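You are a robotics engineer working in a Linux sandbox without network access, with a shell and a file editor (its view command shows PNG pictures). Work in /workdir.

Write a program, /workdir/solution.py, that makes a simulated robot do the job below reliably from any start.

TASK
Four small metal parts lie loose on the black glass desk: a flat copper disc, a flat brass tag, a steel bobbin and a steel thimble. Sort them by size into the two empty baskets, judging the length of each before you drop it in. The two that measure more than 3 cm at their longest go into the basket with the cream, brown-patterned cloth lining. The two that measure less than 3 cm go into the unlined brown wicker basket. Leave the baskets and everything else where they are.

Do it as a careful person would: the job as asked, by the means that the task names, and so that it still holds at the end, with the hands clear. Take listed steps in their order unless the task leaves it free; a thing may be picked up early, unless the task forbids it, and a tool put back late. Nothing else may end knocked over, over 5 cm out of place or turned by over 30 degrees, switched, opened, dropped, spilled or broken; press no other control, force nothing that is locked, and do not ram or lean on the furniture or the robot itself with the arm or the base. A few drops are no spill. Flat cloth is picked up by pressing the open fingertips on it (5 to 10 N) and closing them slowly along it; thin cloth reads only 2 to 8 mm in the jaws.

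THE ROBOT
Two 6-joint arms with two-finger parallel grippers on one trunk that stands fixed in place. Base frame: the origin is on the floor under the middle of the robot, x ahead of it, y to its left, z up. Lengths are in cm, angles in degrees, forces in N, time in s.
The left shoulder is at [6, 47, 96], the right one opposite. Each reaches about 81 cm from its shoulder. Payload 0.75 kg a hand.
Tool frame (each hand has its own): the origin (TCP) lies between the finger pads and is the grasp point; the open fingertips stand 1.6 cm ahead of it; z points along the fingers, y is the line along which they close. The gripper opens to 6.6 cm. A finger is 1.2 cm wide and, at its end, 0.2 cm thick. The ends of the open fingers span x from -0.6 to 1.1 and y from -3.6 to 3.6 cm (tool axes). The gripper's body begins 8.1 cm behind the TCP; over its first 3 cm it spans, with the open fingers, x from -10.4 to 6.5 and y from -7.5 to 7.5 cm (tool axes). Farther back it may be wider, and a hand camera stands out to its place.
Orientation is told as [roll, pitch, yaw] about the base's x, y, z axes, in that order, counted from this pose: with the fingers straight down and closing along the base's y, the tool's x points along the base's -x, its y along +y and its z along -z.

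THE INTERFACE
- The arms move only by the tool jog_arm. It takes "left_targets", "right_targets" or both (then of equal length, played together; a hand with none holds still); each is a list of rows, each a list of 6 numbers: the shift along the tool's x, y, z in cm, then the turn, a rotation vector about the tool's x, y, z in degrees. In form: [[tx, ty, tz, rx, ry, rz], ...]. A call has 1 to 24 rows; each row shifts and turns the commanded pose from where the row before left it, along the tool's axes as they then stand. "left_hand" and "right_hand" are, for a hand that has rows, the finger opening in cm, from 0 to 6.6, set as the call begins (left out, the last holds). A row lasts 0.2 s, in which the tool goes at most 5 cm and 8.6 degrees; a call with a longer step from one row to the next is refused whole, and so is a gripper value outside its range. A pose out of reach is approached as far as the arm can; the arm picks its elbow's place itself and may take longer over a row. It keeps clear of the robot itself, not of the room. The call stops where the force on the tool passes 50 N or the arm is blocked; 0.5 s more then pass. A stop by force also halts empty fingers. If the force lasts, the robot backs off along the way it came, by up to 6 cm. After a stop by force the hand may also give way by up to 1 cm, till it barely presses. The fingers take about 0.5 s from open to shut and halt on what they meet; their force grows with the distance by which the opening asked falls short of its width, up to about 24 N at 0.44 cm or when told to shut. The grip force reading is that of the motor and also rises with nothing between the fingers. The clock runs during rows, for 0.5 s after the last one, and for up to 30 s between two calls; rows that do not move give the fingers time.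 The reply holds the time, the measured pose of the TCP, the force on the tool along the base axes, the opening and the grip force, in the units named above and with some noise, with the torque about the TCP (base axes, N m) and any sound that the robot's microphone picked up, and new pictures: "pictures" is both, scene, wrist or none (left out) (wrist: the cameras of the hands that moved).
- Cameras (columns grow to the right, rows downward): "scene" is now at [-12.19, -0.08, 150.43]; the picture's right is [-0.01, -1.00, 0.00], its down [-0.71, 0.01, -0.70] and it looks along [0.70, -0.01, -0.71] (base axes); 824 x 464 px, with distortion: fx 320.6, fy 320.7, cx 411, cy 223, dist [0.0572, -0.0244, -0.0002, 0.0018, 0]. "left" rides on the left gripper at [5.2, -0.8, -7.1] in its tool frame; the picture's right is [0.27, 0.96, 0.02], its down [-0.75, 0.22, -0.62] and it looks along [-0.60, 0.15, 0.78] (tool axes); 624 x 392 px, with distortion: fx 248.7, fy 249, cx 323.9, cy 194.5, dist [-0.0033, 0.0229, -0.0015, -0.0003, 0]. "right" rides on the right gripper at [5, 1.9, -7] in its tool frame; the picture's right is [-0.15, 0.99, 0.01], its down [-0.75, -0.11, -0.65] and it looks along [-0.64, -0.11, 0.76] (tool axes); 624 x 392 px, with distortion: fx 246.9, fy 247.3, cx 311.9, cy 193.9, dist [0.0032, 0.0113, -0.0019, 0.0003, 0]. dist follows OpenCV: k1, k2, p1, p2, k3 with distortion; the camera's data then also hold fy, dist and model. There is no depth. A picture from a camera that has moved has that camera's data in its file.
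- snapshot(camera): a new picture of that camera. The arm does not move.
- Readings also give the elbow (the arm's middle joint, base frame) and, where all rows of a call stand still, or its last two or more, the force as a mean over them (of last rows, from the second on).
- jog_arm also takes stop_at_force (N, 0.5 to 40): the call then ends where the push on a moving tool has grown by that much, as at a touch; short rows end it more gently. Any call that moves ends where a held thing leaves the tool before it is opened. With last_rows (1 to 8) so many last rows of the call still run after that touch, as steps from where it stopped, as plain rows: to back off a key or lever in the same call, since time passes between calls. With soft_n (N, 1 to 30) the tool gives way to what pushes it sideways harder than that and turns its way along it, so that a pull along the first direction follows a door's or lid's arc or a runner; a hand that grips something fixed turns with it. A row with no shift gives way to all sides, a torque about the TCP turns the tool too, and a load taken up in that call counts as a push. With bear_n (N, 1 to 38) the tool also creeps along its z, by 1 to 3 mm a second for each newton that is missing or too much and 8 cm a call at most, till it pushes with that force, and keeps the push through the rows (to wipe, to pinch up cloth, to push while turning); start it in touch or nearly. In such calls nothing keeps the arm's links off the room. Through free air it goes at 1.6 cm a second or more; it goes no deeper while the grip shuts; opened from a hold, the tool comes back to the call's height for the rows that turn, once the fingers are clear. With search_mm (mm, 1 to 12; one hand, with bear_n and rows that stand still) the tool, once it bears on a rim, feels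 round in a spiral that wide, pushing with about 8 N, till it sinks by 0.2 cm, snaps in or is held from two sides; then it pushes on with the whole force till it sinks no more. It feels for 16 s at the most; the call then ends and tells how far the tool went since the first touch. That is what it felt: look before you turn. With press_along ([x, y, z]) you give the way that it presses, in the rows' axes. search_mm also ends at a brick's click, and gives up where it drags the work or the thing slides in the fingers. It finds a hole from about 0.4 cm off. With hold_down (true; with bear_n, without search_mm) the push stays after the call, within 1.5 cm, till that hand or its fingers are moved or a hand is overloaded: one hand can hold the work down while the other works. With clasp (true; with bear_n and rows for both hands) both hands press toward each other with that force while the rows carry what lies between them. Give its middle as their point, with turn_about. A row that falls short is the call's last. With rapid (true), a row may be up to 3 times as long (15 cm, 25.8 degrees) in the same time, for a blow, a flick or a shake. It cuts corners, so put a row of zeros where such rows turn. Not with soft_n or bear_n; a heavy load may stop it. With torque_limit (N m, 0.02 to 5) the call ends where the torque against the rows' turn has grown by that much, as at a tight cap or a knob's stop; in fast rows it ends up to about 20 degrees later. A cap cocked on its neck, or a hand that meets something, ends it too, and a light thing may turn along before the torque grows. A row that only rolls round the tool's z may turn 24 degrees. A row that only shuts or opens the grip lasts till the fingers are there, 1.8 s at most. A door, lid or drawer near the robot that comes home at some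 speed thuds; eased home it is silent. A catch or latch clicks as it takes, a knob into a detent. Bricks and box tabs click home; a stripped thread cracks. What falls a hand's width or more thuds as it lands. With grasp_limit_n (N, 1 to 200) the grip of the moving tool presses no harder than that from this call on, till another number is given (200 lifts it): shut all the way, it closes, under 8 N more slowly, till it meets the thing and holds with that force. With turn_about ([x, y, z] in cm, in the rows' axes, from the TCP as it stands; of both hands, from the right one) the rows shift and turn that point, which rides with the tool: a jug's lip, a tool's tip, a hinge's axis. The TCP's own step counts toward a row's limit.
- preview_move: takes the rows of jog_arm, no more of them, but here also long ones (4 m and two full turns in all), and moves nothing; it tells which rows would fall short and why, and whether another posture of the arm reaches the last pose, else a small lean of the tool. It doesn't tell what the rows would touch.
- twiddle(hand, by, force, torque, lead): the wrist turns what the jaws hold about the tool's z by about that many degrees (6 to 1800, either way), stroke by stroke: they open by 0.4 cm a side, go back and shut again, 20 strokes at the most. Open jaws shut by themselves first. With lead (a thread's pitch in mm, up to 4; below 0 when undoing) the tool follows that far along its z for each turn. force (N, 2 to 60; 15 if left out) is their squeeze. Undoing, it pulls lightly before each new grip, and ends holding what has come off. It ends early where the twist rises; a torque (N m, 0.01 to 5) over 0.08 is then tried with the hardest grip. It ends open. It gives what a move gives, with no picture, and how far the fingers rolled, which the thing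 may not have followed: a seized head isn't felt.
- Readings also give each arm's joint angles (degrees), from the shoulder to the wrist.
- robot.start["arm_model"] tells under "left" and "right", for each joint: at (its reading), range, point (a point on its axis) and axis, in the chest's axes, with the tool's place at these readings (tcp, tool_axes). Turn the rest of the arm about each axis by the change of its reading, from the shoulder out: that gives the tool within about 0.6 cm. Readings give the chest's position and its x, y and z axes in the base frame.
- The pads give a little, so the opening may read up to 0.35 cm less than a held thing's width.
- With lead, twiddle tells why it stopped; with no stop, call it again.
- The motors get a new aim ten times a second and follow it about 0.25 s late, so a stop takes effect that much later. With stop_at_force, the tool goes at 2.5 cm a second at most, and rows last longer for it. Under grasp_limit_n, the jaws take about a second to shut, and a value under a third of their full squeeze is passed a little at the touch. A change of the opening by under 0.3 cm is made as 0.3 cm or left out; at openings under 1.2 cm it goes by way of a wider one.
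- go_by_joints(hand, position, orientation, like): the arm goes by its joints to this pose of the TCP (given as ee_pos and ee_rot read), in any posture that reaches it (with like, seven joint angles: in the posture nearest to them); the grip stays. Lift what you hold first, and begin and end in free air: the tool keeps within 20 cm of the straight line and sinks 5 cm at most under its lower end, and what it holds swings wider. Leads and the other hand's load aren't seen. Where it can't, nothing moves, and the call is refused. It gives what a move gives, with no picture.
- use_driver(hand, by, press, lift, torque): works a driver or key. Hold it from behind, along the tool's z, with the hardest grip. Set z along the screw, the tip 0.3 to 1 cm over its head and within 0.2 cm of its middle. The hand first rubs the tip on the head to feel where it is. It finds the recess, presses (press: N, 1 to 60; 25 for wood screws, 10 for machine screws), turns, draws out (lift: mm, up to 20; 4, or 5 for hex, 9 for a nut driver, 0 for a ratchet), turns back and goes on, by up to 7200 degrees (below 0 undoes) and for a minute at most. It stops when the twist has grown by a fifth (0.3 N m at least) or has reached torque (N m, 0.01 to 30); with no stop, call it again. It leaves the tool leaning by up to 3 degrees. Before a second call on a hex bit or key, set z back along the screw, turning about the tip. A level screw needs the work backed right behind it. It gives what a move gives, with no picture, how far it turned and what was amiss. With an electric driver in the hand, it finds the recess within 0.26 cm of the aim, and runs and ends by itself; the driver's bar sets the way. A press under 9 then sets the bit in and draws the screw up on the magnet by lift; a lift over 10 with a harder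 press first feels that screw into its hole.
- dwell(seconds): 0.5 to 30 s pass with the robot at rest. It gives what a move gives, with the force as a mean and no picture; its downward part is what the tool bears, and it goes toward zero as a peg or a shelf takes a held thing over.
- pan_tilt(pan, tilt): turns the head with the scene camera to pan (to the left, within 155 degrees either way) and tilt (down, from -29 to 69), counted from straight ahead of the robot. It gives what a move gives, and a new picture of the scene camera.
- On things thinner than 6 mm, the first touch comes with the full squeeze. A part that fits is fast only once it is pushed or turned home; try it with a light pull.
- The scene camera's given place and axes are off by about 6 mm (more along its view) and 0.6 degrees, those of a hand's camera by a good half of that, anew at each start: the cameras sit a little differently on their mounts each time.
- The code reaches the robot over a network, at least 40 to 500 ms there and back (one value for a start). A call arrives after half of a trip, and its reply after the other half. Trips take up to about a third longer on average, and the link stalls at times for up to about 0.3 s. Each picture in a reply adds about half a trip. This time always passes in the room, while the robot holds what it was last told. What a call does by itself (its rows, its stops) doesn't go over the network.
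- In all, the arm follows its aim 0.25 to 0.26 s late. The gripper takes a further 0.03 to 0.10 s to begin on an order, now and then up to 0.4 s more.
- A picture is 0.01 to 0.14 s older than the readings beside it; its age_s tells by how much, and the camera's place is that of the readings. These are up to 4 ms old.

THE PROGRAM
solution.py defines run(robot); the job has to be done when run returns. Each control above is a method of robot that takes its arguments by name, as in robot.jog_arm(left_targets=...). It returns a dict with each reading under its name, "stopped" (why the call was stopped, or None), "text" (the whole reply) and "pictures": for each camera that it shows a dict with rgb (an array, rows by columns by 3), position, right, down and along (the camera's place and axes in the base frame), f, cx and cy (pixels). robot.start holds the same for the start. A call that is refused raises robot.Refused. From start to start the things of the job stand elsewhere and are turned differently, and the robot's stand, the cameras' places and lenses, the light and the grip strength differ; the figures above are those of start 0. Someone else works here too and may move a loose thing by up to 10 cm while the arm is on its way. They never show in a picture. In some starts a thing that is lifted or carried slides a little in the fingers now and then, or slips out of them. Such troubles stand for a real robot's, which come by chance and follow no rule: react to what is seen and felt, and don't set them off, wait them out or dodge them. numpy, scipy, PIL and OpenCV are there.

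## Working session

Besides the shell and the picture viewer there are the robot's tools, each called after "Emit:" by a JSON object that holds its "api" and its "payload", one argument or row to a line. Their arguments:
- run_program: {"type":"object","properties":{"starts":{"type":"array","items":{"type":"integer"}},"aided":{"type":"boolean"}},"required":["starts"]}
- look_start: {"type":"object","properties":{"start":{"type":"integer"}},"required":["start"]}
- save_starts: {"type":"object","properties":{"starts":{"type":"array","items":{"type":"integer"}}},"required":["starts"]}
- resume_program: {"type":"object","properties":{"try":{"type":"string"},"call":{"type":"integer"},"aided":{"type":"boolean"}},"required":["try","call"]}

Start 0 reads:
time_s: 0.0
left_ee_pos: [30.27, 18.44, 110.5]
left_ee_rot: [0.6, 0.4, 0.0]
left_force: [0.3, -0.7, -0.4]
left_torque: [0.01, -0.03, -0.04]
left_gripper_width: 6.61
left_finger_force: 0.1
left_joint angles: [49.7, 4.2, 0.0, 76.2, 0.0, 100.3, 49.6]
left_elbow: [11.3, 40.79, 125.51]
right_ee_pos: [37.05, -66.3, 107.13]
right_ee_rot: [1.1, 1.8, 0.0]
right_force: [0.3, 0.1, -0.3]
right_torque: [0.0, 0.02, -0.02]
right_gripper_width: 6.61
right_finger_force: 0.1
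right_joint angles: [-31.9, 2.7, 0.0, 84.6, 0.0, 94.9, -31.9]
right_elbow: [12.2, -50.89, 125.69]
chest position: [0.0, -0.02, 95.99]
chest axes: [[1.0, 0.0, 0.0], [0.0, 1.0, 0.0], [0.0, 0.0, 1.0]]
head pan, tilt: [-0.5, 45.4]
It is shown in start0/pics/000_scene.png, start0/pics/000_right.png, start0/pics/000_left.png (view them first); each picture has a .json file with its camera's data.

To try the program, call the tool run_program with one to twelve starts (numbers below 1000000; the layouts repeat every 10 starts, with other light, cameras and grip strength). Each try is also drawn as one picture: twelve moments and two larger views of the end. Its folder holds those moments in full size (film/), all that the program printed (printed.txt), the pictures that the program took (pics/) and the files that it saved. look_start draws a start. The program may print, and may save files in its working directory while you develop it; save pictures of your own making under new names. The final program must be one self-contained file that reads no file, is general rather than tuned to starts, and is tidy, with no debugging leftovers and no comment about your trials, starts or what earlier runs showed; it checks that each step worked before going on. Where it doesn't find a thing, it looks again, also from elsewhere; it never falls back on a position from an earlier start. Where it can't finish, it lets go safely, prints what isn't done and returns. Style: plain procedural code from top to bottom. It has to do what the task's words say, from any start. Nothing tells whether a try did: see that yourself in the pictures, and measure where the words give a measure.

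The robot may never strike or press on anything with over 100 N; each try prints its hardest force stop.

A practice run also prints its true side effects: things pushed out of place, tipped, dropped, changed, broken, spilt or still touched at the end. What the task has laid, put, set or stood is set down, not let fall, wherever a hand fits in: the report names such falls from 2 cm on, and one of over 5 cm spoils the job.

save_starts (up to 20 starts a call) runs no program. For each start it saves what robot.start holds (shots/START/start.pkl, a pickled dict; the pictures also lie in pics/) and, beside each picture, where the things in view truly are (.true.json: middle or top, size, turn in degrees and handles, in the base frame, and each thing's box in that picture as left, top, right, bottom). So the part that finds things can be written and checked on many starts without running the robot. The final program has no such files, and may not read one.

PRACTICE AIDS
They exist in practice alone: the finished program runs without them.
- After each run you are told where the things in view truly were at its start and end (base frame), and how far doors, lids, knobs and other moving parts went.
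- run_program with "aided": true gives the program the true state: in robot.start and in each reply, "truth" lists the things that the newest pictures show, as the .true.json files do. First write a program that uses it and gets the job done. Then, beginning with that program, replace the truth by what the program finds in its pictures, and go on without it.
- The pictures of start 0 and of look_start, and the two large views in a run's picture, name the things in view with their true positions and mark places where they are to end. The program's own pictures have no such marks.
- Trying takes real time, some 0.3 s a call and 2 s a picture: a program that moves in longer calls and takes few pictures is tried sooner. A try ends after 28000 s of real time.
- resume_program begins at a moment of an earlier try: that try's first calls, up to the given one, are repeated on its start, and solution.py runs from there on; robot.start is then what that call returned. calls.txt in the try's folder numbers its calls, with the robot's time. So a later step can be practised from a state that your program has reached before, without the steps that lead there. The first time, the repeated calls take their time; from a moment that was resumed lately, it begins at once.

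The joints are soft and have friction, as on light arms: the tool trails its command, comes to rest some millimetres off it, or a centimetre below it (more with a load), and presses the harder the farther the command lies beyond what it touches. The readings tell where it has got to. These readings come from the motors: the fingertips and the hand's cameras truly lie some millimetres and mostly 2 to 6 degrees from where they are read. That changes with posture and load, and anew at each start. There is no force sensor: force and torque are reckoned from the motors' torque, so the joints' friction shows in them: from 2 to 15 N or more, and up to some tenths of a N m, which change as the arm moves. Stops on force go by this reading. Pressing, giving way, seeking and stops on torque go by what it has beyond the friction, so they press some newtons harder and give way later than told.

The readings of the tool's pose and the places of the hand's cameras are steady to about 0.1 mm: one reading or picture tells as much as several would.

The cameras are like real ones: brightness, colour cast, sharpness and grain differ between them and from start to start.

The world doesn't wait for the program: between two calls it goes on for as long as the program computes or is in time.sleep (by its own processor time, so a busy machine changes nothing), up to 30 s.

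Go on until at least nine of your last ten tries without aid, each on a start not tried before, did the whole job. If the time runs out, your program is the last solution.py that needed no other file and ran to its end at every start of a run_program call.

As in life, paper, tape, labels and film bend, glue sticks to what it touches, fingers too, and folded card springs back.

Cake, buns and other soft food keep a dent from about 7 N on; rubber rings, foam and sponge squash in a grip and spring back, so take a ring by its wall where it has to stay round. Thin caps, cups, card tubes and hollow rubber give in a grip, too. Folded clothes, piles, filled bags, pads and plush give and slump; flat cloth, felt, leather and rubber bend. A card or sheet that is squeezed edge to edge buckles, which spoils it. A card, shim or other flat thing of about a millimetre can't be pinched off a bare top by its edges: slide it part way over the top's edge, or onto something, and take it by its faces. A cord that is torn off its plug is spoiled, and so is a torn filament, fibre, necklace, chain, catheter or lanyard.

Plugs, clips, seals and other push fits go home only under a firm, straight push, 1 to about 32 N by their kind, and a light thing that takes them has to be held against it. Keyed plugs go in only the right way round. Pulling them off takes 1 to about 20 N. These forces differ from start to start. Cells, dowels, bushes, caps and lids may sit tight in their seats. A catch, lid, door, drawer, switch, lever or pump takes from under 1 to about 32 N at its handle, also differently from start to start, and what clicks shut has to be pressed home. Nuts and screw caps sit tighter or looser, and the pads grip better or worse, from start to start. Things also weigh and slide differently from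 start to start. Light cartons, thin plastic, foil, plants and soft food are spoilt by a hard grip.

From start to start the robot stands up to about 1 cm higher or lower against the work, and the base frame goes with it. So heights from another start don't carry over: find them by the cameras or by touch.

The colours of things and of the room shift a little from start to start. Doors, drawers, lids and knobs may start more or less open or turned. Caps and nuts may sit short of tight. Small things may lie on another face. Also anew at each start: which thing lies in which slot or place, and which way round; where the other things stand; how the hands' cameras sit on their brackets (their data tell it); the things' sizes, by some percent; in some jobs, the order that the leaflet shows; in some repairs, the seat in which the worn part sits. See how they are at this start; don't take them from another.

```bash
cd /workdir; ls -laR . | head -50; cat start0/pics/*.json; nproc; free -g
```

```text
.:
total 16
drwxr-xr-x  4 agent agent 4096 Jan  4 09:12 .
drwxr-xr-x 22 root  root  4096 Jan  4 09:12 ..
drwxr-xr-x  2 agent agent 4096 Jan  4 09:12 pics
drwxr-xr-x  3 agent agent 4096 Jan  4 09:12 start0

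./pics:
total 8
drwxr-xr-x 2 agent agent 4096 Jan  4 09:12 .
drwxr-xr-x 4 agent agent 4096 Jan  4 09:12 ..

./start0:
total 12
drwxr-xr-x 3 agent agent 4096 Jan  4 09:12 .
drwxr-xr-x 4 agent agent 4096 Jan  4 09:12 ..
drwxr-xr-x 2 agent agent 4096 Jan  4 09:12 pics

./start0/pics:
total 1240
drwxr-xr-x 2 agent agent   4096 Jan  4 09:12 .
drwxr-xr-x 3 agent agent   4096 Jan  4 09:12 ..
-rw-r--r-- 1 agent agent    277 Jan  1  1970 000_left.json
-rw-r--r-- 1 agent agent 360556 Jan  1  1970 000_left.png
-rw-r--r-- 1 agent agent    276 Jan  1  1970 000_right.json
-rw-r--r-- 1 agent agent 317111 Jan  1  1970 000_right.png
-rw-r--r-- 1 agent agent    273 Jan  1  1970 000_scene.json
-rw-r--r-- 1 agent agent 565166 Jan  1  1970 000_scene.png
{"position": [25.12, 17.51, 117.55], "right": [-0.2637, 0.9646, -0.0054], "down": [0.7565, 0.2103, 0.6192], "along": [0.5984, 0.1592, -0.7851], "f": 248.7, "cx": 323.9, "cy": 194.5, "fy": 249.0, "dist": [-0.0033, 0.0229, -0.0015, -0.0003, 0], "model": "radial", "age_s": 0.047}{"position": [32.28, -64.55, 114.28], "right": [0.1556, 0.9878, 0.0047], "down": [0.7732, -0.1248, 0.6218], "along": [0.6148, -0.0931, -0.7831], "f": 246.9, "cx": 311.9, "cy": 193.9, "fy": 247.3, "dist": [0.0032, 0.0113, -0.0019, 0.0003, 0], "model": "radial", "age_s": 0.055}{"position": [-12.19, -0.08, 150.43], "right": [-0.0085, -1.0, 0.0], "down": [-0.7126, 0.0061, -0.7016], "along": [0.7015, -0.006, -0.7126], "f": 320.6, "cx": 411.0, "cy": 223.0, "fy": 320.7, "dist": [0.0572, -0.0244, -0.0002, 0.0018, 0], "model": "radial", "age_s": 0.029}2
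               total        used        free      shared  buff/cache   available
Mem:               3           0           3           0           0           3
Swap:              0           0           0
```

View /workdir/start0/pics/000_scene.png

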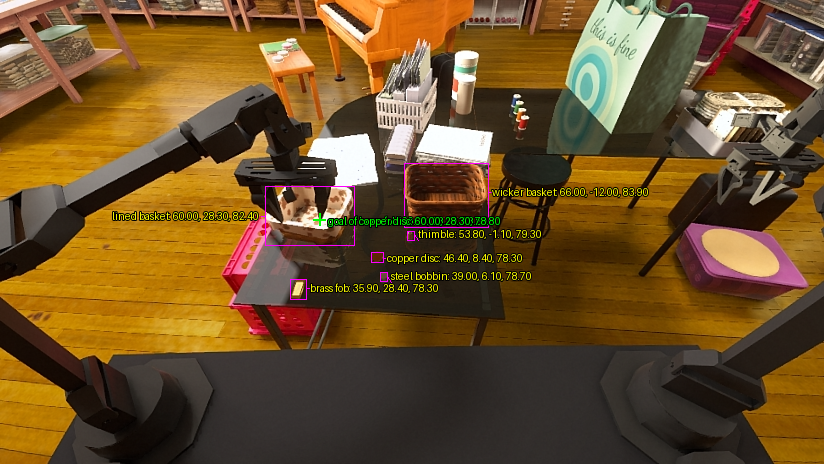

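View /workdir/start0/pics/000_right.png

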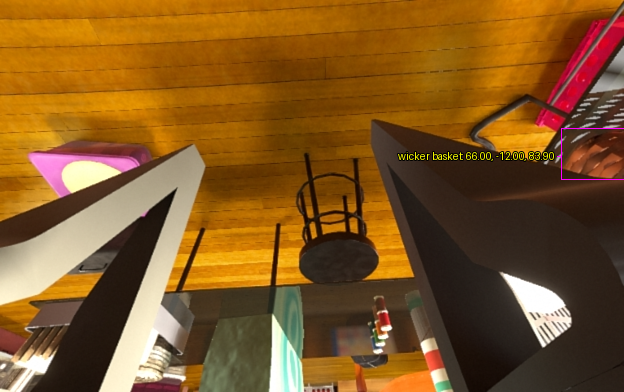

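View /workdir/start0/pics/000_left.png

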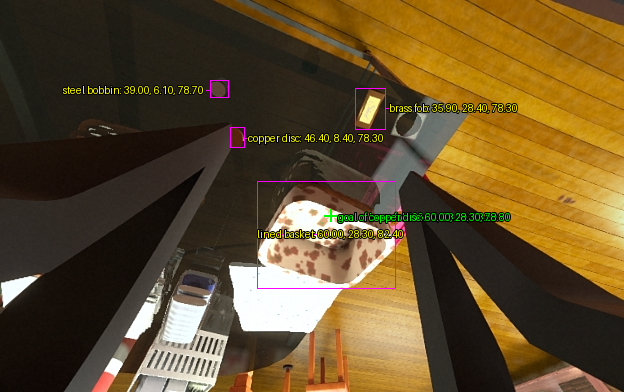

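Emit:
{"api": "save_starts", "payload": {
  "starts": [0,1,2,3,4,5,6,7,8,9,10,11,12,13,14,15,16,17,18,19]
}}

```text
shots/0: start.pkl, pics/000_scene.true.json, pics/000_right.true.json, pics/000_left.true.json
shots/1: start.pkl, pics/000_scene.true.json, pics/000_right.true.json, pics/000_left.true.json
shots/2: start.pkl, pics/000_scene.true.json, pics/000_right.true.json, pics/000_left.true.json
shots/3: start.pkl, pics/000_scene.true.json, pics/000_right.true.json, pics/000_left.true.json
shots/4: start.pkl, pics/000_scene.true.json, pics/000_right.true.json, pics/000_left.true.json
shots/5: start.pkl, pics/000_scene.true.json, pics/000_right.true.json, pics/000_left.true.json
shots/6: start.pkl, pics/000_scene.true.json, pics/000_right.true.json, pics/000_left.true.json
shots/7: start.pkl, pics/000_scene.true.json, pics/000_right.true.json, pics/000_left.true.json
shots/8: start.pkl, pics/000_scene.true.json, pics/000_right.true.json, pics/000_left.true.json
shots/9: start.pkl, pics/000_scene.true.json, pics/000_right.true.json, pics/000_left.true.json
shots/10: start.pkl, pics/000_scene.true.json, pics/000_right.true.json, pics/000_left.true.json
shots/11: start.pkl, pics/000_scene.true.json, pics/000_right.true.json, pics/000_left.true.json
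shots/12: start.pkl, pics/000_scene.true.json, pics/000_right.true.json, pics/000_left.true.json
shots/13: start.pkl, pics/000_scene.true.json, pics/000_right.true.json, pics/000_left.true.json
shots/14: start.pkl, pics/000_scene.true.json, pics/000_right.true.json, pics/000_left.true.json
shots/15: start.pkl, pics/000_scene.true.json, pics/000_right.true.json, pics/000_left.true.json
shots/16: start.pkl, pics/000_scene.true.json, pics/000_right.true.json, pics/000_left.true.json
shots/17: start.pkl, pics/000_scene.true.json, pics/000_right.true.json, pics/000_left.true.json
shots/18: start.pkl, pics/000_scene.true.json, pics/000_right.true.json, pics/000_left.true.json
shots/19: start.pkl, pics/000_scene.true.json, pics/000_right.true.json, pics/000_left.true.json
```

```bash
cd /workdir; ls shots/0 shots/0/pics; cat shots/0/pics/000_scene.true.json; echo; python3 -c "
import pickle
d=pickle.load(open('shots/0/start.pkl','rb'))
for k,v in d.items():
    if k=='pictures':
        for c,p in v.items(): print(c,{a:(b if a!='rgb' else b.shape) for a,b in p.items()})
    else: print(k,':',v)
"; python3 -c "import cv2,scipy,numpy;print(cv2.__version__,scipy.__version__,numpy.__version__)"; pip list 2>/dev/null
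```

```text
shots/0:
pics
start.pkl

shots/0/pics:
000_left.json
000_left.png
000_left.true.json
000_right.json
000_right.png
000_right.true.json
000_scene.json
000_scene.png
000_scene.true.json
{"time_s": 0.0, "things": [{"name": "thimble", "centre": [53.8, -1.1, 79.3], "size": [2.1, 2.1, 2.3], "yaw": 122.0, "tilt": 0, "foot_top_z": [78.1, 80.4], "box": [407, 231, 414, 240]}, {"name": "wicker basket", "centre": [66.0, -12.0, 83.9], "size": [19.2, 24.2, 11.6], "yaw": 179.0, "tilt": 0, "foot_top_z": [78.1, 89.7], "box": [404, 163, 488, 227]}, {"name": "steel bobbin", "centre": [39.0, 6.1, 78.7], "size": [2.1, 2.1, 1.2], "yaw": 23.0, "tilt": 0, "foot_top_z": [78.1, 79.3], "box": [380, 272, 387, 281]}, {"name": "brass fob", "centre": [35.9, 28.4, 78.3], "size": [6.0, 2.6, 0.4], "yaw": -2.0, "tilt": 0, "foot_top_z": [78.1, 78.5], "box": [290, 279, 306, 299]}, {"name": "lined basket", "centre": [60.0, 28.3, 82.4], "size": [21.2, 18.2, 8.6], "yaw": -103.0, "tilt": 0, "foot_top_z": [78.1, 86.7], "box": [265, 186, 354, 245]}, {"name": "copper disc", "centre": [46.4, 8.4, 78.3], "size": [3.6, 3.6, 0.3], "yaw": -78.0, "tilt": 0, "foot_top_z": [78.1, 78.4], "box": [371, 252, 383, 262]}]}
stopped : None
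text : time_s: 0.0
left_ee_pos: [30.27, 18.44, 110.5]
left_ee_rot: [0.6, 0.4, 0.0]
left_force: [0.3, -0.7, -0.4]
left_torque: [0.01, -0.03, -0.04]
left_gripper_width: 6.61
left_finger_force: 0.1
left_joint angles: [49.7, 4.2, 0.0, 76.2, 0.0, 100.3, 49.6]
left_elbow: [11.3, 40.79, 125.51]
right_ee_pos: [37.05, -66.3, 107.13]
right_ee_rot: [1.1, 1.8, 0.0]
right_force: [0.3, 0.1, -0.3]
right_torque: [0.0, 0.02, -0.02]
right_gripper_width: 6.61
right_finger_force: 0.1
right_joint angles: [-31.9, 2.7, 0.0, 84.6, 0.0, 94.9, -31.9]
right_elbow: [12.2, -50.89, 125.69]
chest position: [0.0, -0.02, 95.99]
chest axes: [[1.0, 0.0, 0.0], [0.0, 1.0, 0.0], [0.0, 0.0, 1.0]]
head pan, tilt: [-0.5, 45.4]
time_s : 0.0
left_ee_pos : [30.27, 18.44, 110.5]
left_ee_rot : [0.6, 0.4, 0.0]
left_force : [0.3, -0.7, -0.4]
left_torque : [0.01, -0.03, -0.04]
left_gripper_width : 6.61
left_finger_force : 0.1
left_joint angles : [49.7, 4.2, 0.0, 76.2, 0.0, 100.3, 49.6]
left_elbow : [11.3, 40.79, 125.51]
right_ee_pos : [37.05, -66.3, 107.13]
right_ee_rot : [1.1, 1.8, 0.0]
right_force : [0.3, 0.1, -0.3]
right_torque : [0.0, 0.02, -0.02]
right_gripper_width : 6.61
right_finger_force : 0.1
right_joint angles : [-31.9, 2.7, 0.0, 84.6, 0.0, 94.9, -31.9]
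right_elbow : [12.2, -50.89, 125.69]
chest position : [0.0, -0.02, 95.99]
chest axes : [[1.0, 0.0, 0.0], [0.0, 1.0, 0.0], [0.0, 0.0, 1.0]]
head pan, tilt : [-0.5, 45.4]
scene {'position': array([-1.2190e+01, -8.0000e-02,  1.5043e+02]), 'right': array([-0.0085, -1.    ,  0.    ]), 'down': array([-0.7126,  0.0061, -0.7016]), 'along': array([ 0.7015, -0.006 , -0.7126]), 'f': 320.6, 'cx': 411.0, 'cy': 223.0, 'fy': 320.7, 'dist': array([ 0.0572, -0.0244, -0.0002,  0.0018,  0.    ]), 'model': 'radial', 'age_s': 0.029, 'rgb': (464, 824, 3)}
right {'position': array([ 32.28, -64.55, 114.28]), 'right': array([0.1556, 0.9878, 0.0047]), 'down': array([ 0.7732, -0.1248,  0.6218]), 'along': array([ 0.6148, -0.0931, -0.7831]), 'f': 246.9, 'cx': 311.9, 'cy': 193.9, 'fy': 247.3, 'dist': array([ 0.0032,  0.0113, -0.0019,  0.0003,  0.    ]), 'model': 'radial', 'age_s': 0.055, 'rgb': (392, 624, 3)}
left {'position': array([ 25.12,  17.51, 117.55]), 'right': array([-0.2637,  0.9646, -0.0054]), 'down': array([0.7565, 0.2103, 0.6192]), 'along': array([ 0.5984,  0.1592, -0.7851]), 'f': 248.7, 'cx': 323.9, 'cy': 194.5, 'fy': 249.0, 'dist': array([-0.0033,  0.0229, -0.0015, -0.0003,  0.    ]), 'model': 'radial', 'age_s': 0.047, 'rgb': (392, 624, 3)}
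arm_model : {'left': {'at': [49.68, 4.23, 0.0, 76.19, -0.04, 100.31, 49.59], 'range': [[-175.0, 175.0], [-104.0, 70.0], [0.0, 0.0], [2.0, 178.0], [-175.0, 175.0], [-105.0, 126.0], [-175.0, 175.0]], 'point': [[6.0, 47.0, -4.81], [6.0, 47.0, 0.0], [6.0, 47.0, 0.0], [11.27, 40.78, 29.48], [24.03, 25.75, 32.81], [30.41, 18.23, 34.47], [30.33, 18.33, 24.0]], 'axis': [[0.0, 0.0, -1.0], [0.7625, 0.647, 0.0], [0.0, 0.0, 0.0], [0.7625, 0.647, 0.0], [-0.638, 0.7519, -0.1664], [0.7624, 0.6471, 0.0006], [0.0077, -0.0101, 0.9999]], 'slides': [False, False, False, False, False, False, False], 'tcp': [30.27, 18.43, 14.5], 'tool_axes': [[-1.0, 0.0007, 0.007], [0.0008, 0.9999, 0.0101], [-0.007, 0.0101, -0.9999]]}, 'right': {'at': [-31.88, 2.67, 0.0, 84.63, -0.03, 94.86, -31.87], 'range': [[-175.0, 175.0], [-104.0, 70.0], [0.0, 0.0], [2.0, 178.0], [-175.0, 175.0], [-105.0, 126.0], [-175.0, 175.0]], 'point': [[6.0, -47.0, -4.8], [6.0, -47.0, 0.0], [6.0, -47.0, 0.0], [12.24, -50.88, 29.69], [29.2, -61.43, 30.63], [37.69, -66.7, 31.1], [37.35, -66.5, 20.64]], 'axis': [[0.0, 0.0, 1.0], [0.5281, 0.8492, 0.0], [0.0, 0.0, 0.0], [0.5281, 0.8492, 0.0], [0.8483, -0.5275, 0.0471], [0.5281, 0.8492, -0.0005], [-0.0322, 0.0194, -0.9993]], 'slides': [False, False, False, False, False, False, False], 'tcp': [37.05, -66.32, 11.14], 'tool_axes': [[-0.9995, 0.0006, 0.0314], [0.0012, 0.9998, 0.0194], [-0.0314, 0.0194, -0.9993]]}}
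4.12.0 1.16.1 2.3.5
```

```bash
cd /workdir; python3 -c "
import json,pickle
for s in range(20):
    t=json.load(open(f'shots/{s}/pics/000_scene.true.json'))
    d=pickle.load(open(f'shots/{s}/start.pkl','rb'))
    print(s,d['left_ee_pos'],d['right_ee_pos'],d['head pan, tilt'] if 'head pan, tilt' in d else '')
    for x in (t if isinstance(t,list) else t.get('things',t)):
        print('   ',x if not isinstance(x,str) else (x,t[x]))
"
```

```text
0 [30.27, 18.44, 110.5] [37.05, -66.3, 107.13] [-0.5, 45.4]
    {'name': 'thimble', 'centre': [53.8, -1.1, 79.3], 'size': [2.1, 2.1, 2.3], 'yaw': 122.0, 'tilt': 0, 'foot_top_z': [78.1, 80.4], 'box': [407, 231, 414, 240]}
    {'name': 'wicker basket', 'centre': [66.0, -12.0, 83.9], 'size': [19.2, 24.2, 11.6], 'yaw': 179.0, 'tilt': 0, 'foot_top_z': [78.1, 89.7], 'box': [404, 163, 488, 227]}
    {'name': 'steel bobbin', 'centre': [39.0, 6.1, 78.7], 'size': [2.1, 2.1, 1.2], 'yaw': 23.0, 'tilt': 0, 'foot_top_z': [78.1, 79.3], 'box': [380, 272, 387, 281]}
    {'name': 'brass fob', 'centre': [35.9, 28.4, 78.3], 'size': [6.0, 2.6, 0.4], 'yaw': -2.0, 'tilt': 0, 'foot_top_z': [78.1, 78.5], 'box': [290, 279, 306, 299]}
    {'name': 'lined basket', 'centre': [60.0, 28.3, 82.4], 'size': [21.2, 18.2, 8.6], 'yaw': -103.0, 'tilt': 0, 'foot_top_z': [78.1, 86.7], 'box': [265, 186, 354, 245]}
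    {'name': 'copper disc', 'centre': [46.4, 8.4, 78.3], 'size': [3.6, 3.6, 0.3], 'yaw': -78.0, 'tilt': 0, 'foot_top_z': [78.1, 78.4], 'box': [371, 252, 383, 262]}
1 [28.76, 20.76, 113.54] [36.71, -66.82, 107.66] [14.5, 51.8]
    {'name': 'thimble', 'centre': [61.7, 3.8, 79.6], 'size': [2.1, 2.1, 2.2], 'yaw': -70.0, 'tilt': 0, 'foot_top_z': [78.5, 80.7], 'box': [472, 189, 478, 197]}
    {'name': 'wicker basket', 'centre': [62.4, -15.2, 84.5], 'size': [19.9, 25.1, 12.0], 'yaw': -19.0, 'tilt': 0, 'foot_top_z': [78.5, 90.6], 'box': [494, 149, 591, 230]}
    {'name': 'steel bobbin', 'centre': [49.1, 4.8, 79.1], 'size': [2.1, 2.1, 1.2], 'yaw': -12.0, 'tilt': 0, 'foot_top_z': [78.5, 79.7], 'box': [463, 216, 470, 223]}
    {'name': 'brass fob', 'centre': [42.7, 17.2, 78.7], 'size': [6.0, 2.6, 0.4], 'yaw': 88.0, 'tilt': 0, 'foot_top_z': [78.5, 78.9], 'box': [414, 222, 434, 233]}
    {'name': 'lined basket', 'centre': [77.3, 28.8, 83.0], 'size': [22.0, 18.8, 8.9], 'yaw': -178.0, 'tilt': 0, 'foot_top_z': [78.5, 87.5], 'box': [386, 119, 447, 173]}
    {'name': 'copper disc', 'centre': [50.2, 21.5, 78.7], 'size': [3.6, 3.6, 0.3], 'yaw': 42.0, 'tilt': 0, 'foot_top_z': [78.5, 78.8], 'box': [412, 204, 423, 212]}
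2 [30.9, 17.41, 109.25] [28.43, -6.0, 109.11] [7.2, 55.5]
    {'name': 'thimble', 'centre': [63.5, 6.3, 79.6], 'size': [2.0, 2.0, 2.1], 'yaw': -172.0, 'tilt': 0, 'foot_top_z': [78.6, 80.7], 'box': [418, 142, 424, 150]}
    {'name': 'wicker basket', 'centre': [64.1, -10.2, 84.6], 'size': [19.9, 25.1, 12.0], 'yaw': 10.0, 'tilt': 0, 'foot_top_z': [78.6, 90.6], 'box': [433, 102, 525, 170]}
    {'name': 'steel bobbin', 'centre': [41.1, -7.2, 79.2], 'size': [2.1, 2.1, 1.2], 'yaw': -139.0, 'tilt': 0, 'foot_top_z': [78.6, 79.8], 'box': [457, 199, 465, 207]}
    {'name': 'brass fob', 'centre': [44.3, -0.1, 78.8], 'size': [6.0, 2.6, 0.4], 'yaw': -166.0, 'tilt': 0, 'foot_top_z': [78.6, 79.0], 'box': [430, 185, 442, 201]}
    {'name': 'lined basket', 'centre': [66.1, 23.7, 83.0], 'size': [22.0, 18.8, 8.9], 'yaw': -45.0, 'tilt': 0, 'foot_top_z': [78.6, 87.5], 'box': [332, 96, 410, 161]}
    {'name': 'copper disc', 'centre': [46.7, 24.6, 78.7], 'size': [3.6, 3.6, 0.3], 'yaw': 84.0, 'tilt': 0, 'foot_top_z': [78.6, 78.9], 'box': [351, 176, 363, 185]}
3 [34.46, 23.78, 109.08] [28.7, -4.04, 108.97] [-6.0, 38.2]
    {'name': 'thimble', 'centre': [66.4, 18.6, 80.0], 'size': [2.0, 2.0, 2.3], 'yaw': 118.0, 'tilt': 0, 'foot_top_z': [78.8, 81.1], 'box': [296, 248, 302, 257]}
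    {'name': 'wicker basket', 'centre': [63.3, -15.7, 84.6], 'size': [19.3, 24.4, 11.7], 'yaw': -21.0, 'tilt': 0, 'foot_top_z': [78.8, 90.5], 'box': [366, 220, 448, 276]}
    {'name': 'steel bobbin', 'centre': [41.1, 18.5, 79.4], 'size': [2.1, 2.1, 1.2], 'yaw': -54.0, 'tilt': 0, 'foot_top_z': [78.8, 80.0], 'box': [284, 315, 293, 325]}
    {'name': 'brass fob', 'centre': [44.8, 8.9, 79.0], 'size': [6.0, 2.6, 0.4], 'yaw': 22.0, 'tilt': 0, 'foot_top_z': [78.8, 79.2], 'box': [318, 297, 335, 316]}
    {'name': 'lined basket', 'centre': [63.9, 30.4, 83.1], 'size': [21.3, 18.3, 8.6], 'yaw': 2.0, 'tilt': 0, 'foot_top_z': [78.8, 87.4], 'box': [212, 219, 290, 287]}
    {'name': 'copper disc', 'centre': [47.3, 32.8, 78.9], 'size': [3.6, 3.6, 0.3], 'yaw': 114.0, 'tilt': 0, 'foot_top_z': [78.8, 79.1], 'box': [231, 301, 245, 312]}
4 [26.47, 11.97, 108.23] [27.43, -9.29, 108.28] [5.4, 45.6]
    {'name': 'thimble', 'centre': [63.3, 5.5, 78.7], 'size': [2.1, 2.1, 2.2], 'yaw': 86.0, 'tilt': 0, 'foot_top_z': [77.6, 79.9], 'box': [436, 212, 443, 222]}
    {'name': 'wicker basket', 'centre': [62.0, -17.5, 83.6], 'size': [19.9, 25.1, 12.0], 'yaw': 90.0, 'tilt': 0, 'foot_top_z': [77.6, 89.7], 'box': [490, 165, 579, 261]}
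    {'name': 'steel bobbin', 'centre': [38.5, 0.6, 78.2], 'size': [2.1, 2.1, 1.2], 'yaw': 180.0, 'tilt': 0, 'foot_top_z': [77.6, 78.8], 'box': [446, 287, 456, 298]}
    {'name': 'brass fob', 'centre': [49.9, 16.6, 77.8], 'size': [6.0, 2.6, 0.4], 'yaw': 36.0, 'tilt': 0, 'foot_top_z': [77.6, 78.0], 'box': [383, 242, 401, 261]}
    {'name': 'lined basket', 'centre': [71.2, 20.9, 82.1], 'size': [22.0, 18.8, 8.9], 'yaw': 179.0, 'tilt': 0, 'foot_top_z': [77.6, 86.6], 'box': [350, 151, 426, 220]}
    {'name': 'copper disc', 'centre': [52.5, 1.3, 77.8], 'size': [3.6, 3.6, 0.3], 'yaw': 138.0, 'tilt': 0, 'foot_top_z': [77.6, 77.9], 'box': [445, 243, 459, 254]}
5 [30.27, 18.53, 111.69] [27.53, -9.2, 107.13] [-3.0, 50.8]
    {'name': 'thimble', 'centre': [62.3, 3.7, 78.6], 'size': [2.0, 2.0, 2.3], 'yaw': 76.0, 'tilt': 0, 'foot_top_z': [77.4, 79.7], 'box': [388, 187, 393, 194]}
    {'name': 'wicker basket', 'centre': [73.8, -15.0, 83.1], 'size': [18.6, 23.5, 11.3], 'yaw': -44.0, 'tilt': 0, 'foot_top_z': [77.4, 88.7], 'box': [404, 125, 473, 191]}
    {'name': 'steel bobbin', 'centre': [42.3, 2.2, 78.0], 'size': [2.1, 2.1, 1.2], 'yaw': -166.0, 'tilt': 0, 'foot_top_z': [77.4, 78.6], 'box': [392, 232, 399, 240]}
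    {'name': 'brass fob', 'centre': [52.5, 27.4, 77.6], 'size': [6.0, 2.6, 0.4], 'yaw': 72.0, 'tilt': 0, 'foot_top_z': [77.4, 77.8], 'box': [309, 211, 329, 220]}
    {'name': 'lined basket', 'centre': [73.2, 31.3, 81.6], 'size': [20.6, 17.6, 8.3], 'yaw': -168.0, 'tilt': 0, 'foot_top_z': [77.4, 85.9], 'box': [283, 141, 340, 192]}
    {'name': 'copper disc', 'centre': [62.2, 8.8, 77.6], 'size': [3.6, 3.6, 0.3], 'yaw': -10.0, 'tilt': 0, 'foot_top_z': [77.4, 77.7], 'box': [371, 189, 381, 197]}
6 [30.54, 45.12, 113.39] [30.02, -46.99, 115.74] [35.2, 42.8]
    {'name': 'thimble', 'centre': [51.4, 40.6, 79.6], 'size': [1.9, 1.9, 2.1], 'yaw': 145.0, 'tilt': 0, 'foot_top_z': [78.6, 80.6], 'box': [424, 220, 430, 227]}
    {'name': 'wicker basket', 'centre': [64.1, 20.2, 84.4], 'size': [19.4, 24.6, 11.8], 'yaw': -97.0, 'tilt': 0, 'foot_top_z': [78.6, 90.3], 'box': [464, 174, 554, 257]}
    {'name': 'steel bobbin', 'centre': [30.9, 48.8, 79.2], 'size': [2.1, 2.1, 1.2], 'yaw': -162.0, 'tilt': 0, 'foot_top_z': [78.6, 79.8], 'box': [364, 248, 372, 256]}
    {'name': 'brass fob', 'centre': [51.5, 51.6, 78.8], 'size': [6.0, 2.6, 0.4], 'yaw': -129.0, 'tilt': 0, 'foot_top_z': [78.6, 79.0], 'box': [395, 206, 406, 218]}
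    {'name': 'lined basket', 'centre': [65.8, 68.4, 83.0], 'size': [21.5, 18.4, 8.7], 'yaw': -178.0, 'tilt': 0, 'foot_top_z': [78.6, 87.4], 'box': [352, 142, 418, 193]}
    {'name': 'copper disc', 'centre': [41.4, 72.6, 78.7], 'size': [3.6, 3.6, 0.3], 'yaw': -40.0, 'tilt': 0, 'foot_top_z': [78.6, 78.9], 'box': [330, 201, 340, 208]}
7 [31.13, 16.84, 108.55] [27.66, -8.74, 108.48] [3.0, 39.0]
    {'name': 'thimble', 'centre': [55.9, 14.4, 79.5], 'size': [1.8, 1.8, 2.0], 'yaw': -99.0, 'tilt': 0, 'foot_top_z': [78.5, 80.5], 'box': [371, 261, 376, 267]}
    {'name': 'wicker basket', 'centre': [59.1, -15.1, 84.2], 'size': [19.0, 24.0, 11.5], 'yaw': -62.0, 'tilt': 0, 'foot_top_z': [78.5, 90.0], 'box': [424, 219, 501, 289]}
    {'name': 'steel bobbin', 'centre': [39.4, -12.0, 79.1], 'size': [2.1, 2.1, 1.2], 'yaw': -1.0, 'tilt': 0, 'foot_top_z': [78.5, 79.7], 'box': [448, 303, 456, 311]}
    {'name': 'brass fob', 'centre': [43.1, 3.5, 78.7], 'size': [6.0, 2.6, 0.4], 'yaw': 22.0, 'tilt': 0, 'foot_top_z': [78.5, 78.9], 'box': [396, 288, 409, 305]}
    {'name': 'lined basket', 'centre': [60.9, 32.2, 82.7], 'size': [21.0, 18.0, 8.5], 'yaw': 137.0, 'tilt': 0, 'foot_top_z': [78.5, 87.0], 'box': [287, 230, 353, 275]}
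    {'name': 'copper disc', 'centre': [40.5, 13.0, 78.6], 'size': [3.6, 3.6, 0.3], 'yaw': 51.0, 'tilt': 0, 'foot_top_z': [78.5, 78.8], 'box': [366, 296, 377, 306]}
8 [30.9, 17.37, 107.62] [28.3, -6.34, 107.47] [16.0, 33.9]
    {'name': 'thimble', 'centre': [66.0, 12.4, 79.2], 'size': [2.0, 2.0, 2.1], 'yaw': 104.0, 'tilt': 0, 'foot_top_z': [78.1, 80.2], 'box': [451, 282, 456, 289]}
    {'name': 'wicker basket', 'centre': [67.2, -9.5, 83.6], 'size': [18.0, 22.7, 10.9], 'yaw': 39.0, 'tilt': 0, 'foot_top_z': [78.1, 89.0], 'box': [484, 251, 574, 324]}
    {'name': 'steel bobbin', 'centre': [43.5, 1.8, 78.7], 'size': [2.1, 2.1, 1.2], 'yaw': -17.0, 'tilt': 0, 'foot_top_z': [78.1, 79.3], 'box': [472, 345, 480, 355]}
    {'name': 'brass fob', 'centre': [55.6, 16.6, 78.3], 'size': [6.0, 2.6, 0.4], 'yaw': -91.0, 'tilt': 0, 'foot_top_z': [78.1, 78.5], 'box': [424, 302, 444, 311]}
    {'name': 'lined basket', 'centre': [69.3, 28.1, 82.1], 'size': [19.9, 17.1, 8.1], 'yaw': -96.0, 'tilt': 0, 'foot_top_z': [78.1, 86.2], 'box': [387, 238, 445, 290]}
    {'name': 'copper disc', 'centre': [61.8, 9.4, 78.3], 'size': [3.6, 3.6, 0.3], 'yaw': -122.0, 'tilt': 0, 'foot_top_z': [78.1, 78.4], 'box': [455, 293, 466, 302]}
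9 [27.33, 9.8, 108.37] [27.6, -9.07, 108.45] [-12.8, 47.0]
    {'name': 'thimble', 'centre': [52.8, 0.4, 79.4], 'size': [1.8, 1.8, 2.3], 'yaw': 122.0, 'tilt': 0, 'foot_top_z': [78.2, 80.5], 'box': [321, 239, 328, 249]}
    {'name': 'wicker basket', 'centre': [55.9, -18.6, 84.0], 'size': [19.3, 24.4, 11.7], 'yaw': 26.0, 'tilt': 0, 'foot_top_z': [78.2, 89.9], 'box': [340, 170, 447, 259]}
    {'name': 'steel bobbin', 'centre': [32.2, -14.3, 78.8], 'size': [2.1, 2.1, 1.2], 'yaw': -100.0, 'tilt': 0, 'foot_top_z': [78.2, 79.4], 'box': [394, 293, 403, 304]}
    {'name': 'brass fob', 'centre': [42.3, 11.6, 78.4], 'size': [6.0, 2.6, 0.4], 'yaw': -54.0, 'tilt': 0, 'foot_top_z': [78.2, 78.6], 'box': [269, 276, 296, 297]}
    {'name': 'lined basket', 'centre': [61.7, 21.5, 82.5], 'size': [21.3, 18.3, 8.6], 'yaw': -146.0, 'tilt': 0, 'foot_top_z': [78.2, 86.8], 'box': [185, 182, 273, 267]}
    {'name': 'copper disc', 'centre': [36.0, 3.8, 78.3], 'size': [3.6, 3.6, 0.3], 'yaw': -63.0, 'tilt': 0, 'foot_top_z': [78.2, 78.5], 'box': [310, 295, 326, 309]}
10 [29.26, 20.07, 113.58] [28.28, -6.59, 108.23] [-9.7, 38.0]
    {'name': 'thimble', 'centre': [53.8, -1.1, 79.3], 'size': [2.1, 2.1, 2.3], 'yaw': 122.0, 'tilt': 0, 'foot_top_z': [78.1, 80.4], 'box': [366, 289, 373, 298]}
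    {'name': 'wicker basket', 'centre': [66.0, -12.0, 83.9], 'size': [19.2, 24.2, 11.6], 'yaw': 179.0, 'tilt': 0, 'foot_top_z': [78.1, 89.7], 'box': [360, 219, 430, 283]}
    {'name': 'steel bobbin', 'centre': [39.0, 6.1, 78.7], 'size': [2.1, 2.1, 1.2], 'yaw': 23.0, 'tilt': 0, 'foot_top_z': [78.1, 79.3], 'box': [342, 335, 351, 345]}
    {'name': 'brass fob', 'centre': [35.9, 28.4, 78.3], 'size': [6.0, 2.6, 0.4], 'yaw': -2.0, 'tilt': 0, 'foot_top_z': [78.1, 78.5], 'box': [243, 355, 260, 381]}
    {'name': 'lined basket', 'centre': [60.0, 28.3, 82.4], 'size': [21.2, 18.2, 8.6], 'yaw': -103.0, 'tilt': 0, 'foot_top_z': [78.1, 86.7], 'box': [212, 250, 310, 315]}
    {'name': 'copper disc', 'centre': [46.4, 8.4, 78.3], 'size': [3.6, 3.6, 0.3], 'yaw': -78.0, 'tilt': 0, 'foot_top_z': [78.1, 78.4], 'box': [331, 314, 344, 325]}
11 [30.28, 18.47, 111.41] [36.7, -66.82, 107.67] [-12.5, 46.1]
    {'name': 'thimble', 'centre': [61.7, 3.8, 79.6], 'size': [2.1, 2.1, 2.2], 'yaw': -70.0, 'tilt': 0, 'foot_top_z': [78.5, 80.7], 'box': [340, 225, 346, 233]}
    {'name': 'wicker basket', 'centre': [62.4, -15.2, 84.5], 'size': [19.9, 25.1, 12.0], 'yaw': -19.0, 'tilt': 0, 'foot_top_z': [78.5, 90.6], 'box': [354, 172, 442, 241]}
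    {'name': 'steel bobbin', 'centre': [49.1, 4.8, 79.1], 'size': [2.1, 2.1, 1.2], 'yaw': -12.0, 'tilt': 0, 'foot_top_z': [78.5, 79.7], 'box': [338, 256, 346, 264]}
    {'name': 'brass fob', 'centre': [42.7, 17.2, 78.7], 'size': [6.0, 2.6, 0.4], 'yaw': 88.0, 'tilt': 0, 'foot_top_z': [78.5, 78.9], 'box': [285, 281, 309, 292]}
    {'name': 'lined basket', 'centre': [77.3, 28.8, 83.0], 'size': [22.0, 18.8, 8.9], 'yaw': -178.0, 'tilt': 0, 'foot_top_z': [78.5, 87.5], 'box': [220, 167, 291, 232]}
    {'name': 'copper disc', 'centre': [50.2, 21.5, 78.7], 'size': [3.6, 3.6, 0.3], 'yaw': 42.0, 'tilt': 0, 'foot_top_z': [78.5, 78.8], 'box': [276, 263, 290, 274]}
12 [26.21, 12.48, 109.26] [27.5, -9.46, 109.15] [4.1, 39.9]
    {'name': 'thimble', 'centre': [63.5, 6.3, 79.6], 'size': [2.0, 2.0, 2.1], 'yaw': -172.0, 'tilt': 0, 'foot_top_z': [78.6, 80.7], 'box': [403, 262, 410, 271]}
    {'name': 'wicker basket', 'centre': [64.1, -10.2, 84.6], 'size': [19.9, 25.1, 12.0], 'yaw': 10.0, 'tilt': 0, 'foot_top_z': [78.6, 90.6], 'box': [418, 213, 521, 294]}
    {'name': 'steel bobbin', 'centre': [41.1, -7.2, 79.2], 'size': [2.1, 2.1, 1.2], 'yaw': -139.0, 'tilt': 0, 'foot_top_z': [78.6, 79.8], 'box': [452, 331, 461, 342]}
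    {'name': 'brass fob', 'centre': [44.3, -0.1, 78.8], 'size': [6.0, 2.6, 0.4], 'yaw': -166.0, 'tilt': 0, 'foot_top_z': [78.6, 79.0], 'box': [419, 313, 435, 335]}
    {'name': 'lined basket', 'centre': [66.1, 23.7, 83.0], 'size': [22.0, 18.8, 8.9], 'yaw': -45.0, 'tilt': 0, 'foot_top_z': [78.6, 87.5], 'box': [303, 213, 391, 286]}
    {'name': 'copper disc', 'centre': [46.7, 24.6, 78.7], 'size': [3.6, 3.6, 0.3], 'yaw': 84.0, 'tilt': 0, 'foot_top_z': [78.6, 78.9], 'box': [321, 305, 335, 317]}
13 [38.62, 30.7, 109.1] [28.79, -3.45, 108.93] [-5.8, 37.3]
    {'name': 'thimble', 'centre': [66.4, 18.6, 80.0], 'size': [2.0, 2.0, 2.3], 'yaw': 118.0, 'tilt': 0, 'foot_top_z': [78.8, 81.1], 'box': [318, 266, 325, 275]}
    {'name': 'wicker basket', 'centre': [63.3, -15.7, 84.6], 'size': [19.3, 24.4, 11.7], 'yaw': -21.0, 'tilt': 0, 'foot_top_z': [78.8, 90.5], 'box': [389, 236, 471, 294]}
    {'name': 'steel bobbin', 'centre': [41.1, 18.4, 79.4], 'size': [2.1, 2.1, 1.2], 'yaw': -54.0, 'tilt': 0, 'foot_top_z': [78.8, 80.0], 'box': [306, 334, 315, 344]}
    {'name': 'brass fob', 'centre': [44.8, 8.9, 79.0], 'size': [6.0, 2.6, 0.4], 'yaw': 22.0, 'tilt': 0, 'foot_top_z': [78.8, 79.2], 'box': [341, 316, 357, 335]}
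    {'name': 'lined basket', 'centre': [63.9, 30.4, 83.1], 'size': [21.3, 18.3, 8.6], 'yaw': 2.0, 'tilt': 0, 'foot_top_z': [78.8, 87.4], 'box': [233, 236, 312, 306]}
    {'name': 'copper disc', 'centre': [47.3, 32.8, 78.9], 'size': [3.6, 3.6, 0.3], 'yaw': 114.0, 'tilt': 0, 'foot_top_z': [78.8, 79.1], 'box': [252, 320, 266, 332]}
14 [26.09, 12.78, 108.25] [28.21, -6.66, 108.21] [10.6, 39.8]
    {'name': 'thimble', 'centre': [63.3, 5.5, 78.7], 'size': [2.1, 2.1, 2.2], 'yaw': 86.0, 'tilt': 0, 'foot_top_z': [77.6, 79.9], 'box': [444, 253, 450, 261]}
    {'name': 'wicker basket', 'centre': [62.0, -17.5, 83.6], 'size': [19.9, 25.1, 12.0], 'yaw': 90.0, 'tilt': 0, 'foot_top_z': [77.6, 89.7], 'box': [492, 218, 571, 302]}
    {'name': 'steel bobbin', 'centre': [38.5, 0.6, 78.2], 'size': [2.1, 2.1, 1.2], 'yaw': 180.0, 'tilt': 0, 'foot_top_z': [77.6, 78.8], 'box': [452, 320, 460, 330]}
    {'name': 'brass fob', 'centre': [49.9, 16.6, 77.8], 'size': [6.0, 2.6, 0.4], 'yaw': 36.0, 'tilt': 0, 'foot_top_z': [77.6, 78.0], 'box': [398, 277, 413, 294]}
    {'name': 'lined basket', 'centre': [71.2, 20.9, 82.1], 'size': [22.0, 18.8, 8.9], 'yaw': 179.0, 'tilt': 0, 'foot_top_z': [77.6, 86.6], 'box': [371, 200, 437, 258]}
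    {'name': 'copper disc', 'centre': [52.5, 1.3, 77.8], 'size': [3.6, 3.6, 0.3], 'yaw': 138.0, 'tilt': 0, 'foot_top_z': [77.6, 77.9], 'box': [451, 281, 464, 290]}
15 [34.4, 23.96, 110.11] [27.45, -9.42, 107.14] [-2.6, 47.6]
    {'name': 'thimble', 'centre': [62.3, 3.7, 78.6], 'size': [2.0, 2.0, 2.3], 'yaw': 76.0, 'tilt': 0, 'foot_top_z': [77.4, 79.7], 'box': [368, 197, 375, 206]}
    {'name': 'wicker basket', 'centre': [73.8, -15.0, 83.1], 'size': [18.6, 23.5, 11.3], 'yaw': -44.0, 'tilt': 0, 'foot_top_z': [77.4, 88.7], 'box': [387, 128, 466, 201]}
    {'name': 'steel bobbin', 'centre': [42.3, 2.2, 78.0], 'size': [2.1, 2.1, 1.2], 'yaw': -166.0, 'tilt': 0, 'foot_top_z': [77.4, 78.6], 'box': [373, 249, 381, 257]}
    {'name': 'brass fob', 'centre': [52.5, 27.4, 77.6], 'size': [6.0, 2.6, 0.4], 'yaw': 72.0, 'tilt': 0, 'foot_top_z': [77.4, 77.8], 'box': [278, 224, 301, 234]}
    {'name': 'lined basket', 'centre': [73.2, 31.3, 81.6], 'size': [20.6, 17.6, 8.3], 'yaw': -168.0, 'tilt': 0, 'foot_top_z': [77.4, 85.9], 'box': [250, 140, 316, 203]}
    {'name': 'copper disc', 'centre': [62.2, 8.8, 77.6], 'size': [3.6, 3.6, 0.3], 'yaw': -10.0, 'tilt': 0, 'foot_top_z': [77.4, 77.7], 'box': [350, 200, 361, 208]}
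16 [29.32, 43.44, 111.62] [30.02, -46.99, 115.72] [36.0, 34.9]
    {'name': 'thimble', 'centre': [51.4, 40.6, 79.6], 'size': [1.9, 1.9, 2.1], 'yaw': 145.0, 'tilt': 0, 'foot_top_z': [78.6, 80.6], 'box': [443, 290, 450, 299]}
    {'name': 'wicker basket', 'centre': [64.1, 20.2, 84.4], 'size': [19.4, 24.6, 11.8], 'yaw': -97.0, 'tilt': 0, 'foot_top_z': [78.6, 90.3], 'box': [490, 235, 599, 338]}
    {'name': 'steel bobbin', 'centre': [30.9, 48.8, 79.2], 'size': [2.1, 2.1, 1.2], 'yaw': -162.0, 'tilt': 0, 'foot_top_z': [78.6, 79.8], 'box': [369, 324, 378, 335]}
    {'name': 'brass fob', 'centre': [51.5, 51.6, 78.8], 'size': [6.0, 2.6, 0.4], 'yaw': -129.0, 'tilt': 0, 'foot_top_z': [78.6, 79.0], 'box': [407, 272, 421, 287]}
    {'name': 'lined basket', 'centre': [65.8, 68.4, 83.0], 'size': [21.5, 18.4, 8.7], 'yaw': -178.0, 'tilt': 0, 'foot_top_z': [78.6, 87.4], 'box': [359, 194, 435, 256]}
    {'name': 'copper disc', 'centre': [41.4, 72.6, 78.7], 'size': [3.6, 3.6, 0.3], 'yaw': -40.0, 'tilt': 0, 'foot_top_z': [78.6, 78.9], 'box': [331, 265, 343, 274]}
17 [34.57, 23.5, 108.59] [27.65, -8.83, 108.48] [-1.3, 35.7]
    {'name': 'thimble', 'centre': [55.9, 14.4, 79.5], 'size': [1.8, 1.8, 2.0], 'yaw': -99.0, 'tilt': 0, 'foot_top_z': [78.5, 80.5], 'box': [383, 298, 389, 305]}
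    {'name': 'wicker basket', 'centre': [59.1, -15.1, 84.2], 'size': [19.0, 24.0, 11.5], 'yaw': -62.0, 'tilt': 0, 'foot_top_z': [78.5, 90.0], 'box': [439, 246, 527, 325]}
    {'name': 'steel bobbin', 'centre': [39.4, -11.9, 79.1], 'size': [2.1, 2.1, 1.2], 'yaw': -1.0, 'tilt': 0, 'foot_top_z': [78.5, 79.7], 'box': [472, 342, 481, 351]}
    {'name': 'brass fob', 'centre': [43.1, 3.5, 78.7], 'size': [6.0, 2.6, 0.4], 'yaw': 23.0, 'tilt': 0, 'foot_top_z': [78.5, 78.9], 'box': [412, 328, 428, 347]}
    {'name': 'lined basket', 'centre': [60.9, 32.2, 82.7], 'size': [21.0, 18.0, 8.5], 'yaw': 137.0, 'tilt': 0, 'foot_top_z': [78.5, 87.0], 'box': [281, 250, 370, 319]}
    {'name': 'copper disc', 'centre': [40.5, 13.0, 78.6], 'size': [3.6, 3.6, 0.3], 'yaw': 51.0, 'tilt': 0, 'foot_top_z': [78.5, 78.8], 'box': [377, 340, 391, 352]}
18 [40.85, 30.99, 107.62] [27.45, -9.45, 107.5] [1.0, 49.3]
    {'name': 'thimble', 'centre': [66.0, 12.4, 79.2], 'size': [2.0, 2.0, 2.1], 'yaw': 104.0, 'tilt': 0, 'foot_top_z': [78.1, 80.2], 'box': [378, 184, 384, 192]}
    {'name': 'wicker basket', 'centre': [67.2, -9.5, 83.6], 'size': [18.0, 22.7, 10.9], 'yaw': 39.0, 'tilt': 0, 'foot_top_z': [78.1, 89.0], 'box': [411, 133, 491, 214]}
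    {'name': 'steel bobbin', 'centre': [43.5, 1.8, 78.7], 'size': [2.1, 2.1, 1.2], 'yaw': -17.0, 'tilt': 0, 'foot_top_z': [78.1, 79.3], 'box': [411, 243, 419, 252]}
    {'name': 'brass fob', 'centre': [55.6, 16.6, 78.3], 'size': [6.0, 2.6, 0.4], 'yaw': -91.0, 'tilt': 0, 'foot_top_z': [78.1, 78.5], 'box': [352, 211, 375, 218]}
    {'name': 'lined basket', 'centre': [69.3, 28.1, 82.1], 'size': [19.9, 17.1, 8.1], 'yaw': -96.0, 'tilt': 0, 'foot_top_z': [78.1, 86.2], 'box': [285, 141, 366, 199]}
    {'name': 'copper disc', 'centre': [61.8, 9.4, 78.3], 'size': [3.6, 3.6, 0.3], 'yaw': -122.0, 'tilt': 0, 'foot_top_z': [78.1, 78.4], 'box': [384, 195, 396, 204]}
19 [31.77, 15.76, 108.38] [26.94, -10.83, 108.5] [-2.2, 53.8]
    {'name': 'thimble', 'centre': [52.8, 0.4, 79.4], 'size': [1.8, 1.8, 2.3], 'yaw': 122.0, 'tilt': 0, 'foot_top_z': [78.2, 80.5], 'box': [398, 196, 403, 203]}
    {'name': 'wicker basket', 'centre': [55.9, -18.6, 84.0], 'size': [19.3, 24.4, 11.7], 'yaw': 26.0, 'tilt': 0, 'foot_top_z': [78.2, 89.9], 'box': [418, 147, 503, 217]}
    {'name': 'steel bobbin', 'centre': [32.2, -14.3, 78.8], 'size': [2.1, 2.1, 1.2], 'yaw': -100.0, 'tilt': 0, 'foot_top_z': [78.2, 79.4], 'box': [447, 245, 454, 253]}
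    {'name': 'brass fob', 'centre': [42.3, 11.6, 78.4], 'size': [6.0, 2.6, 0.4], 'yaw': -54.0, 'tilt': 0, 'foot_top_z': [78.2, 78.6], 'box': [356, 219, 376, 233]}
    {'name': 'lined basket', 'centre': [61.7, 21.5, 82.5], 'size': [21.3, 18.3, 8.6], 'yaw': -146.0, 'tilt': 0, 'foot_top_z': [78.2, 86.8], 'box': [304, 148, 374, 207]}
    {'name': 'copper disc', 'centre': [36.0, 3.8, 78.3], 'size': [3.6, 3.6, 0.3], 'yaw': -63.0, 'tilt': 0, 'foot_top_z': [78.2, 78.5], 'box': [385, 236, 396, 246]}
```

```bash
cd /workdir; mkdir -p dev; python3 -c "
import cv2,numpy as np
for k in range(3):
    ims=[cv2.imread(f'shots/{s}/pics/000_scene.png') for s in range(4*k,4*k+4)]
    cv2.imwrite(f'dev/m{k}.png',np.vstack([np.hstack(ims[:2]),np.hstack(ims[2:])]))
"
```

```text
(no output)
```

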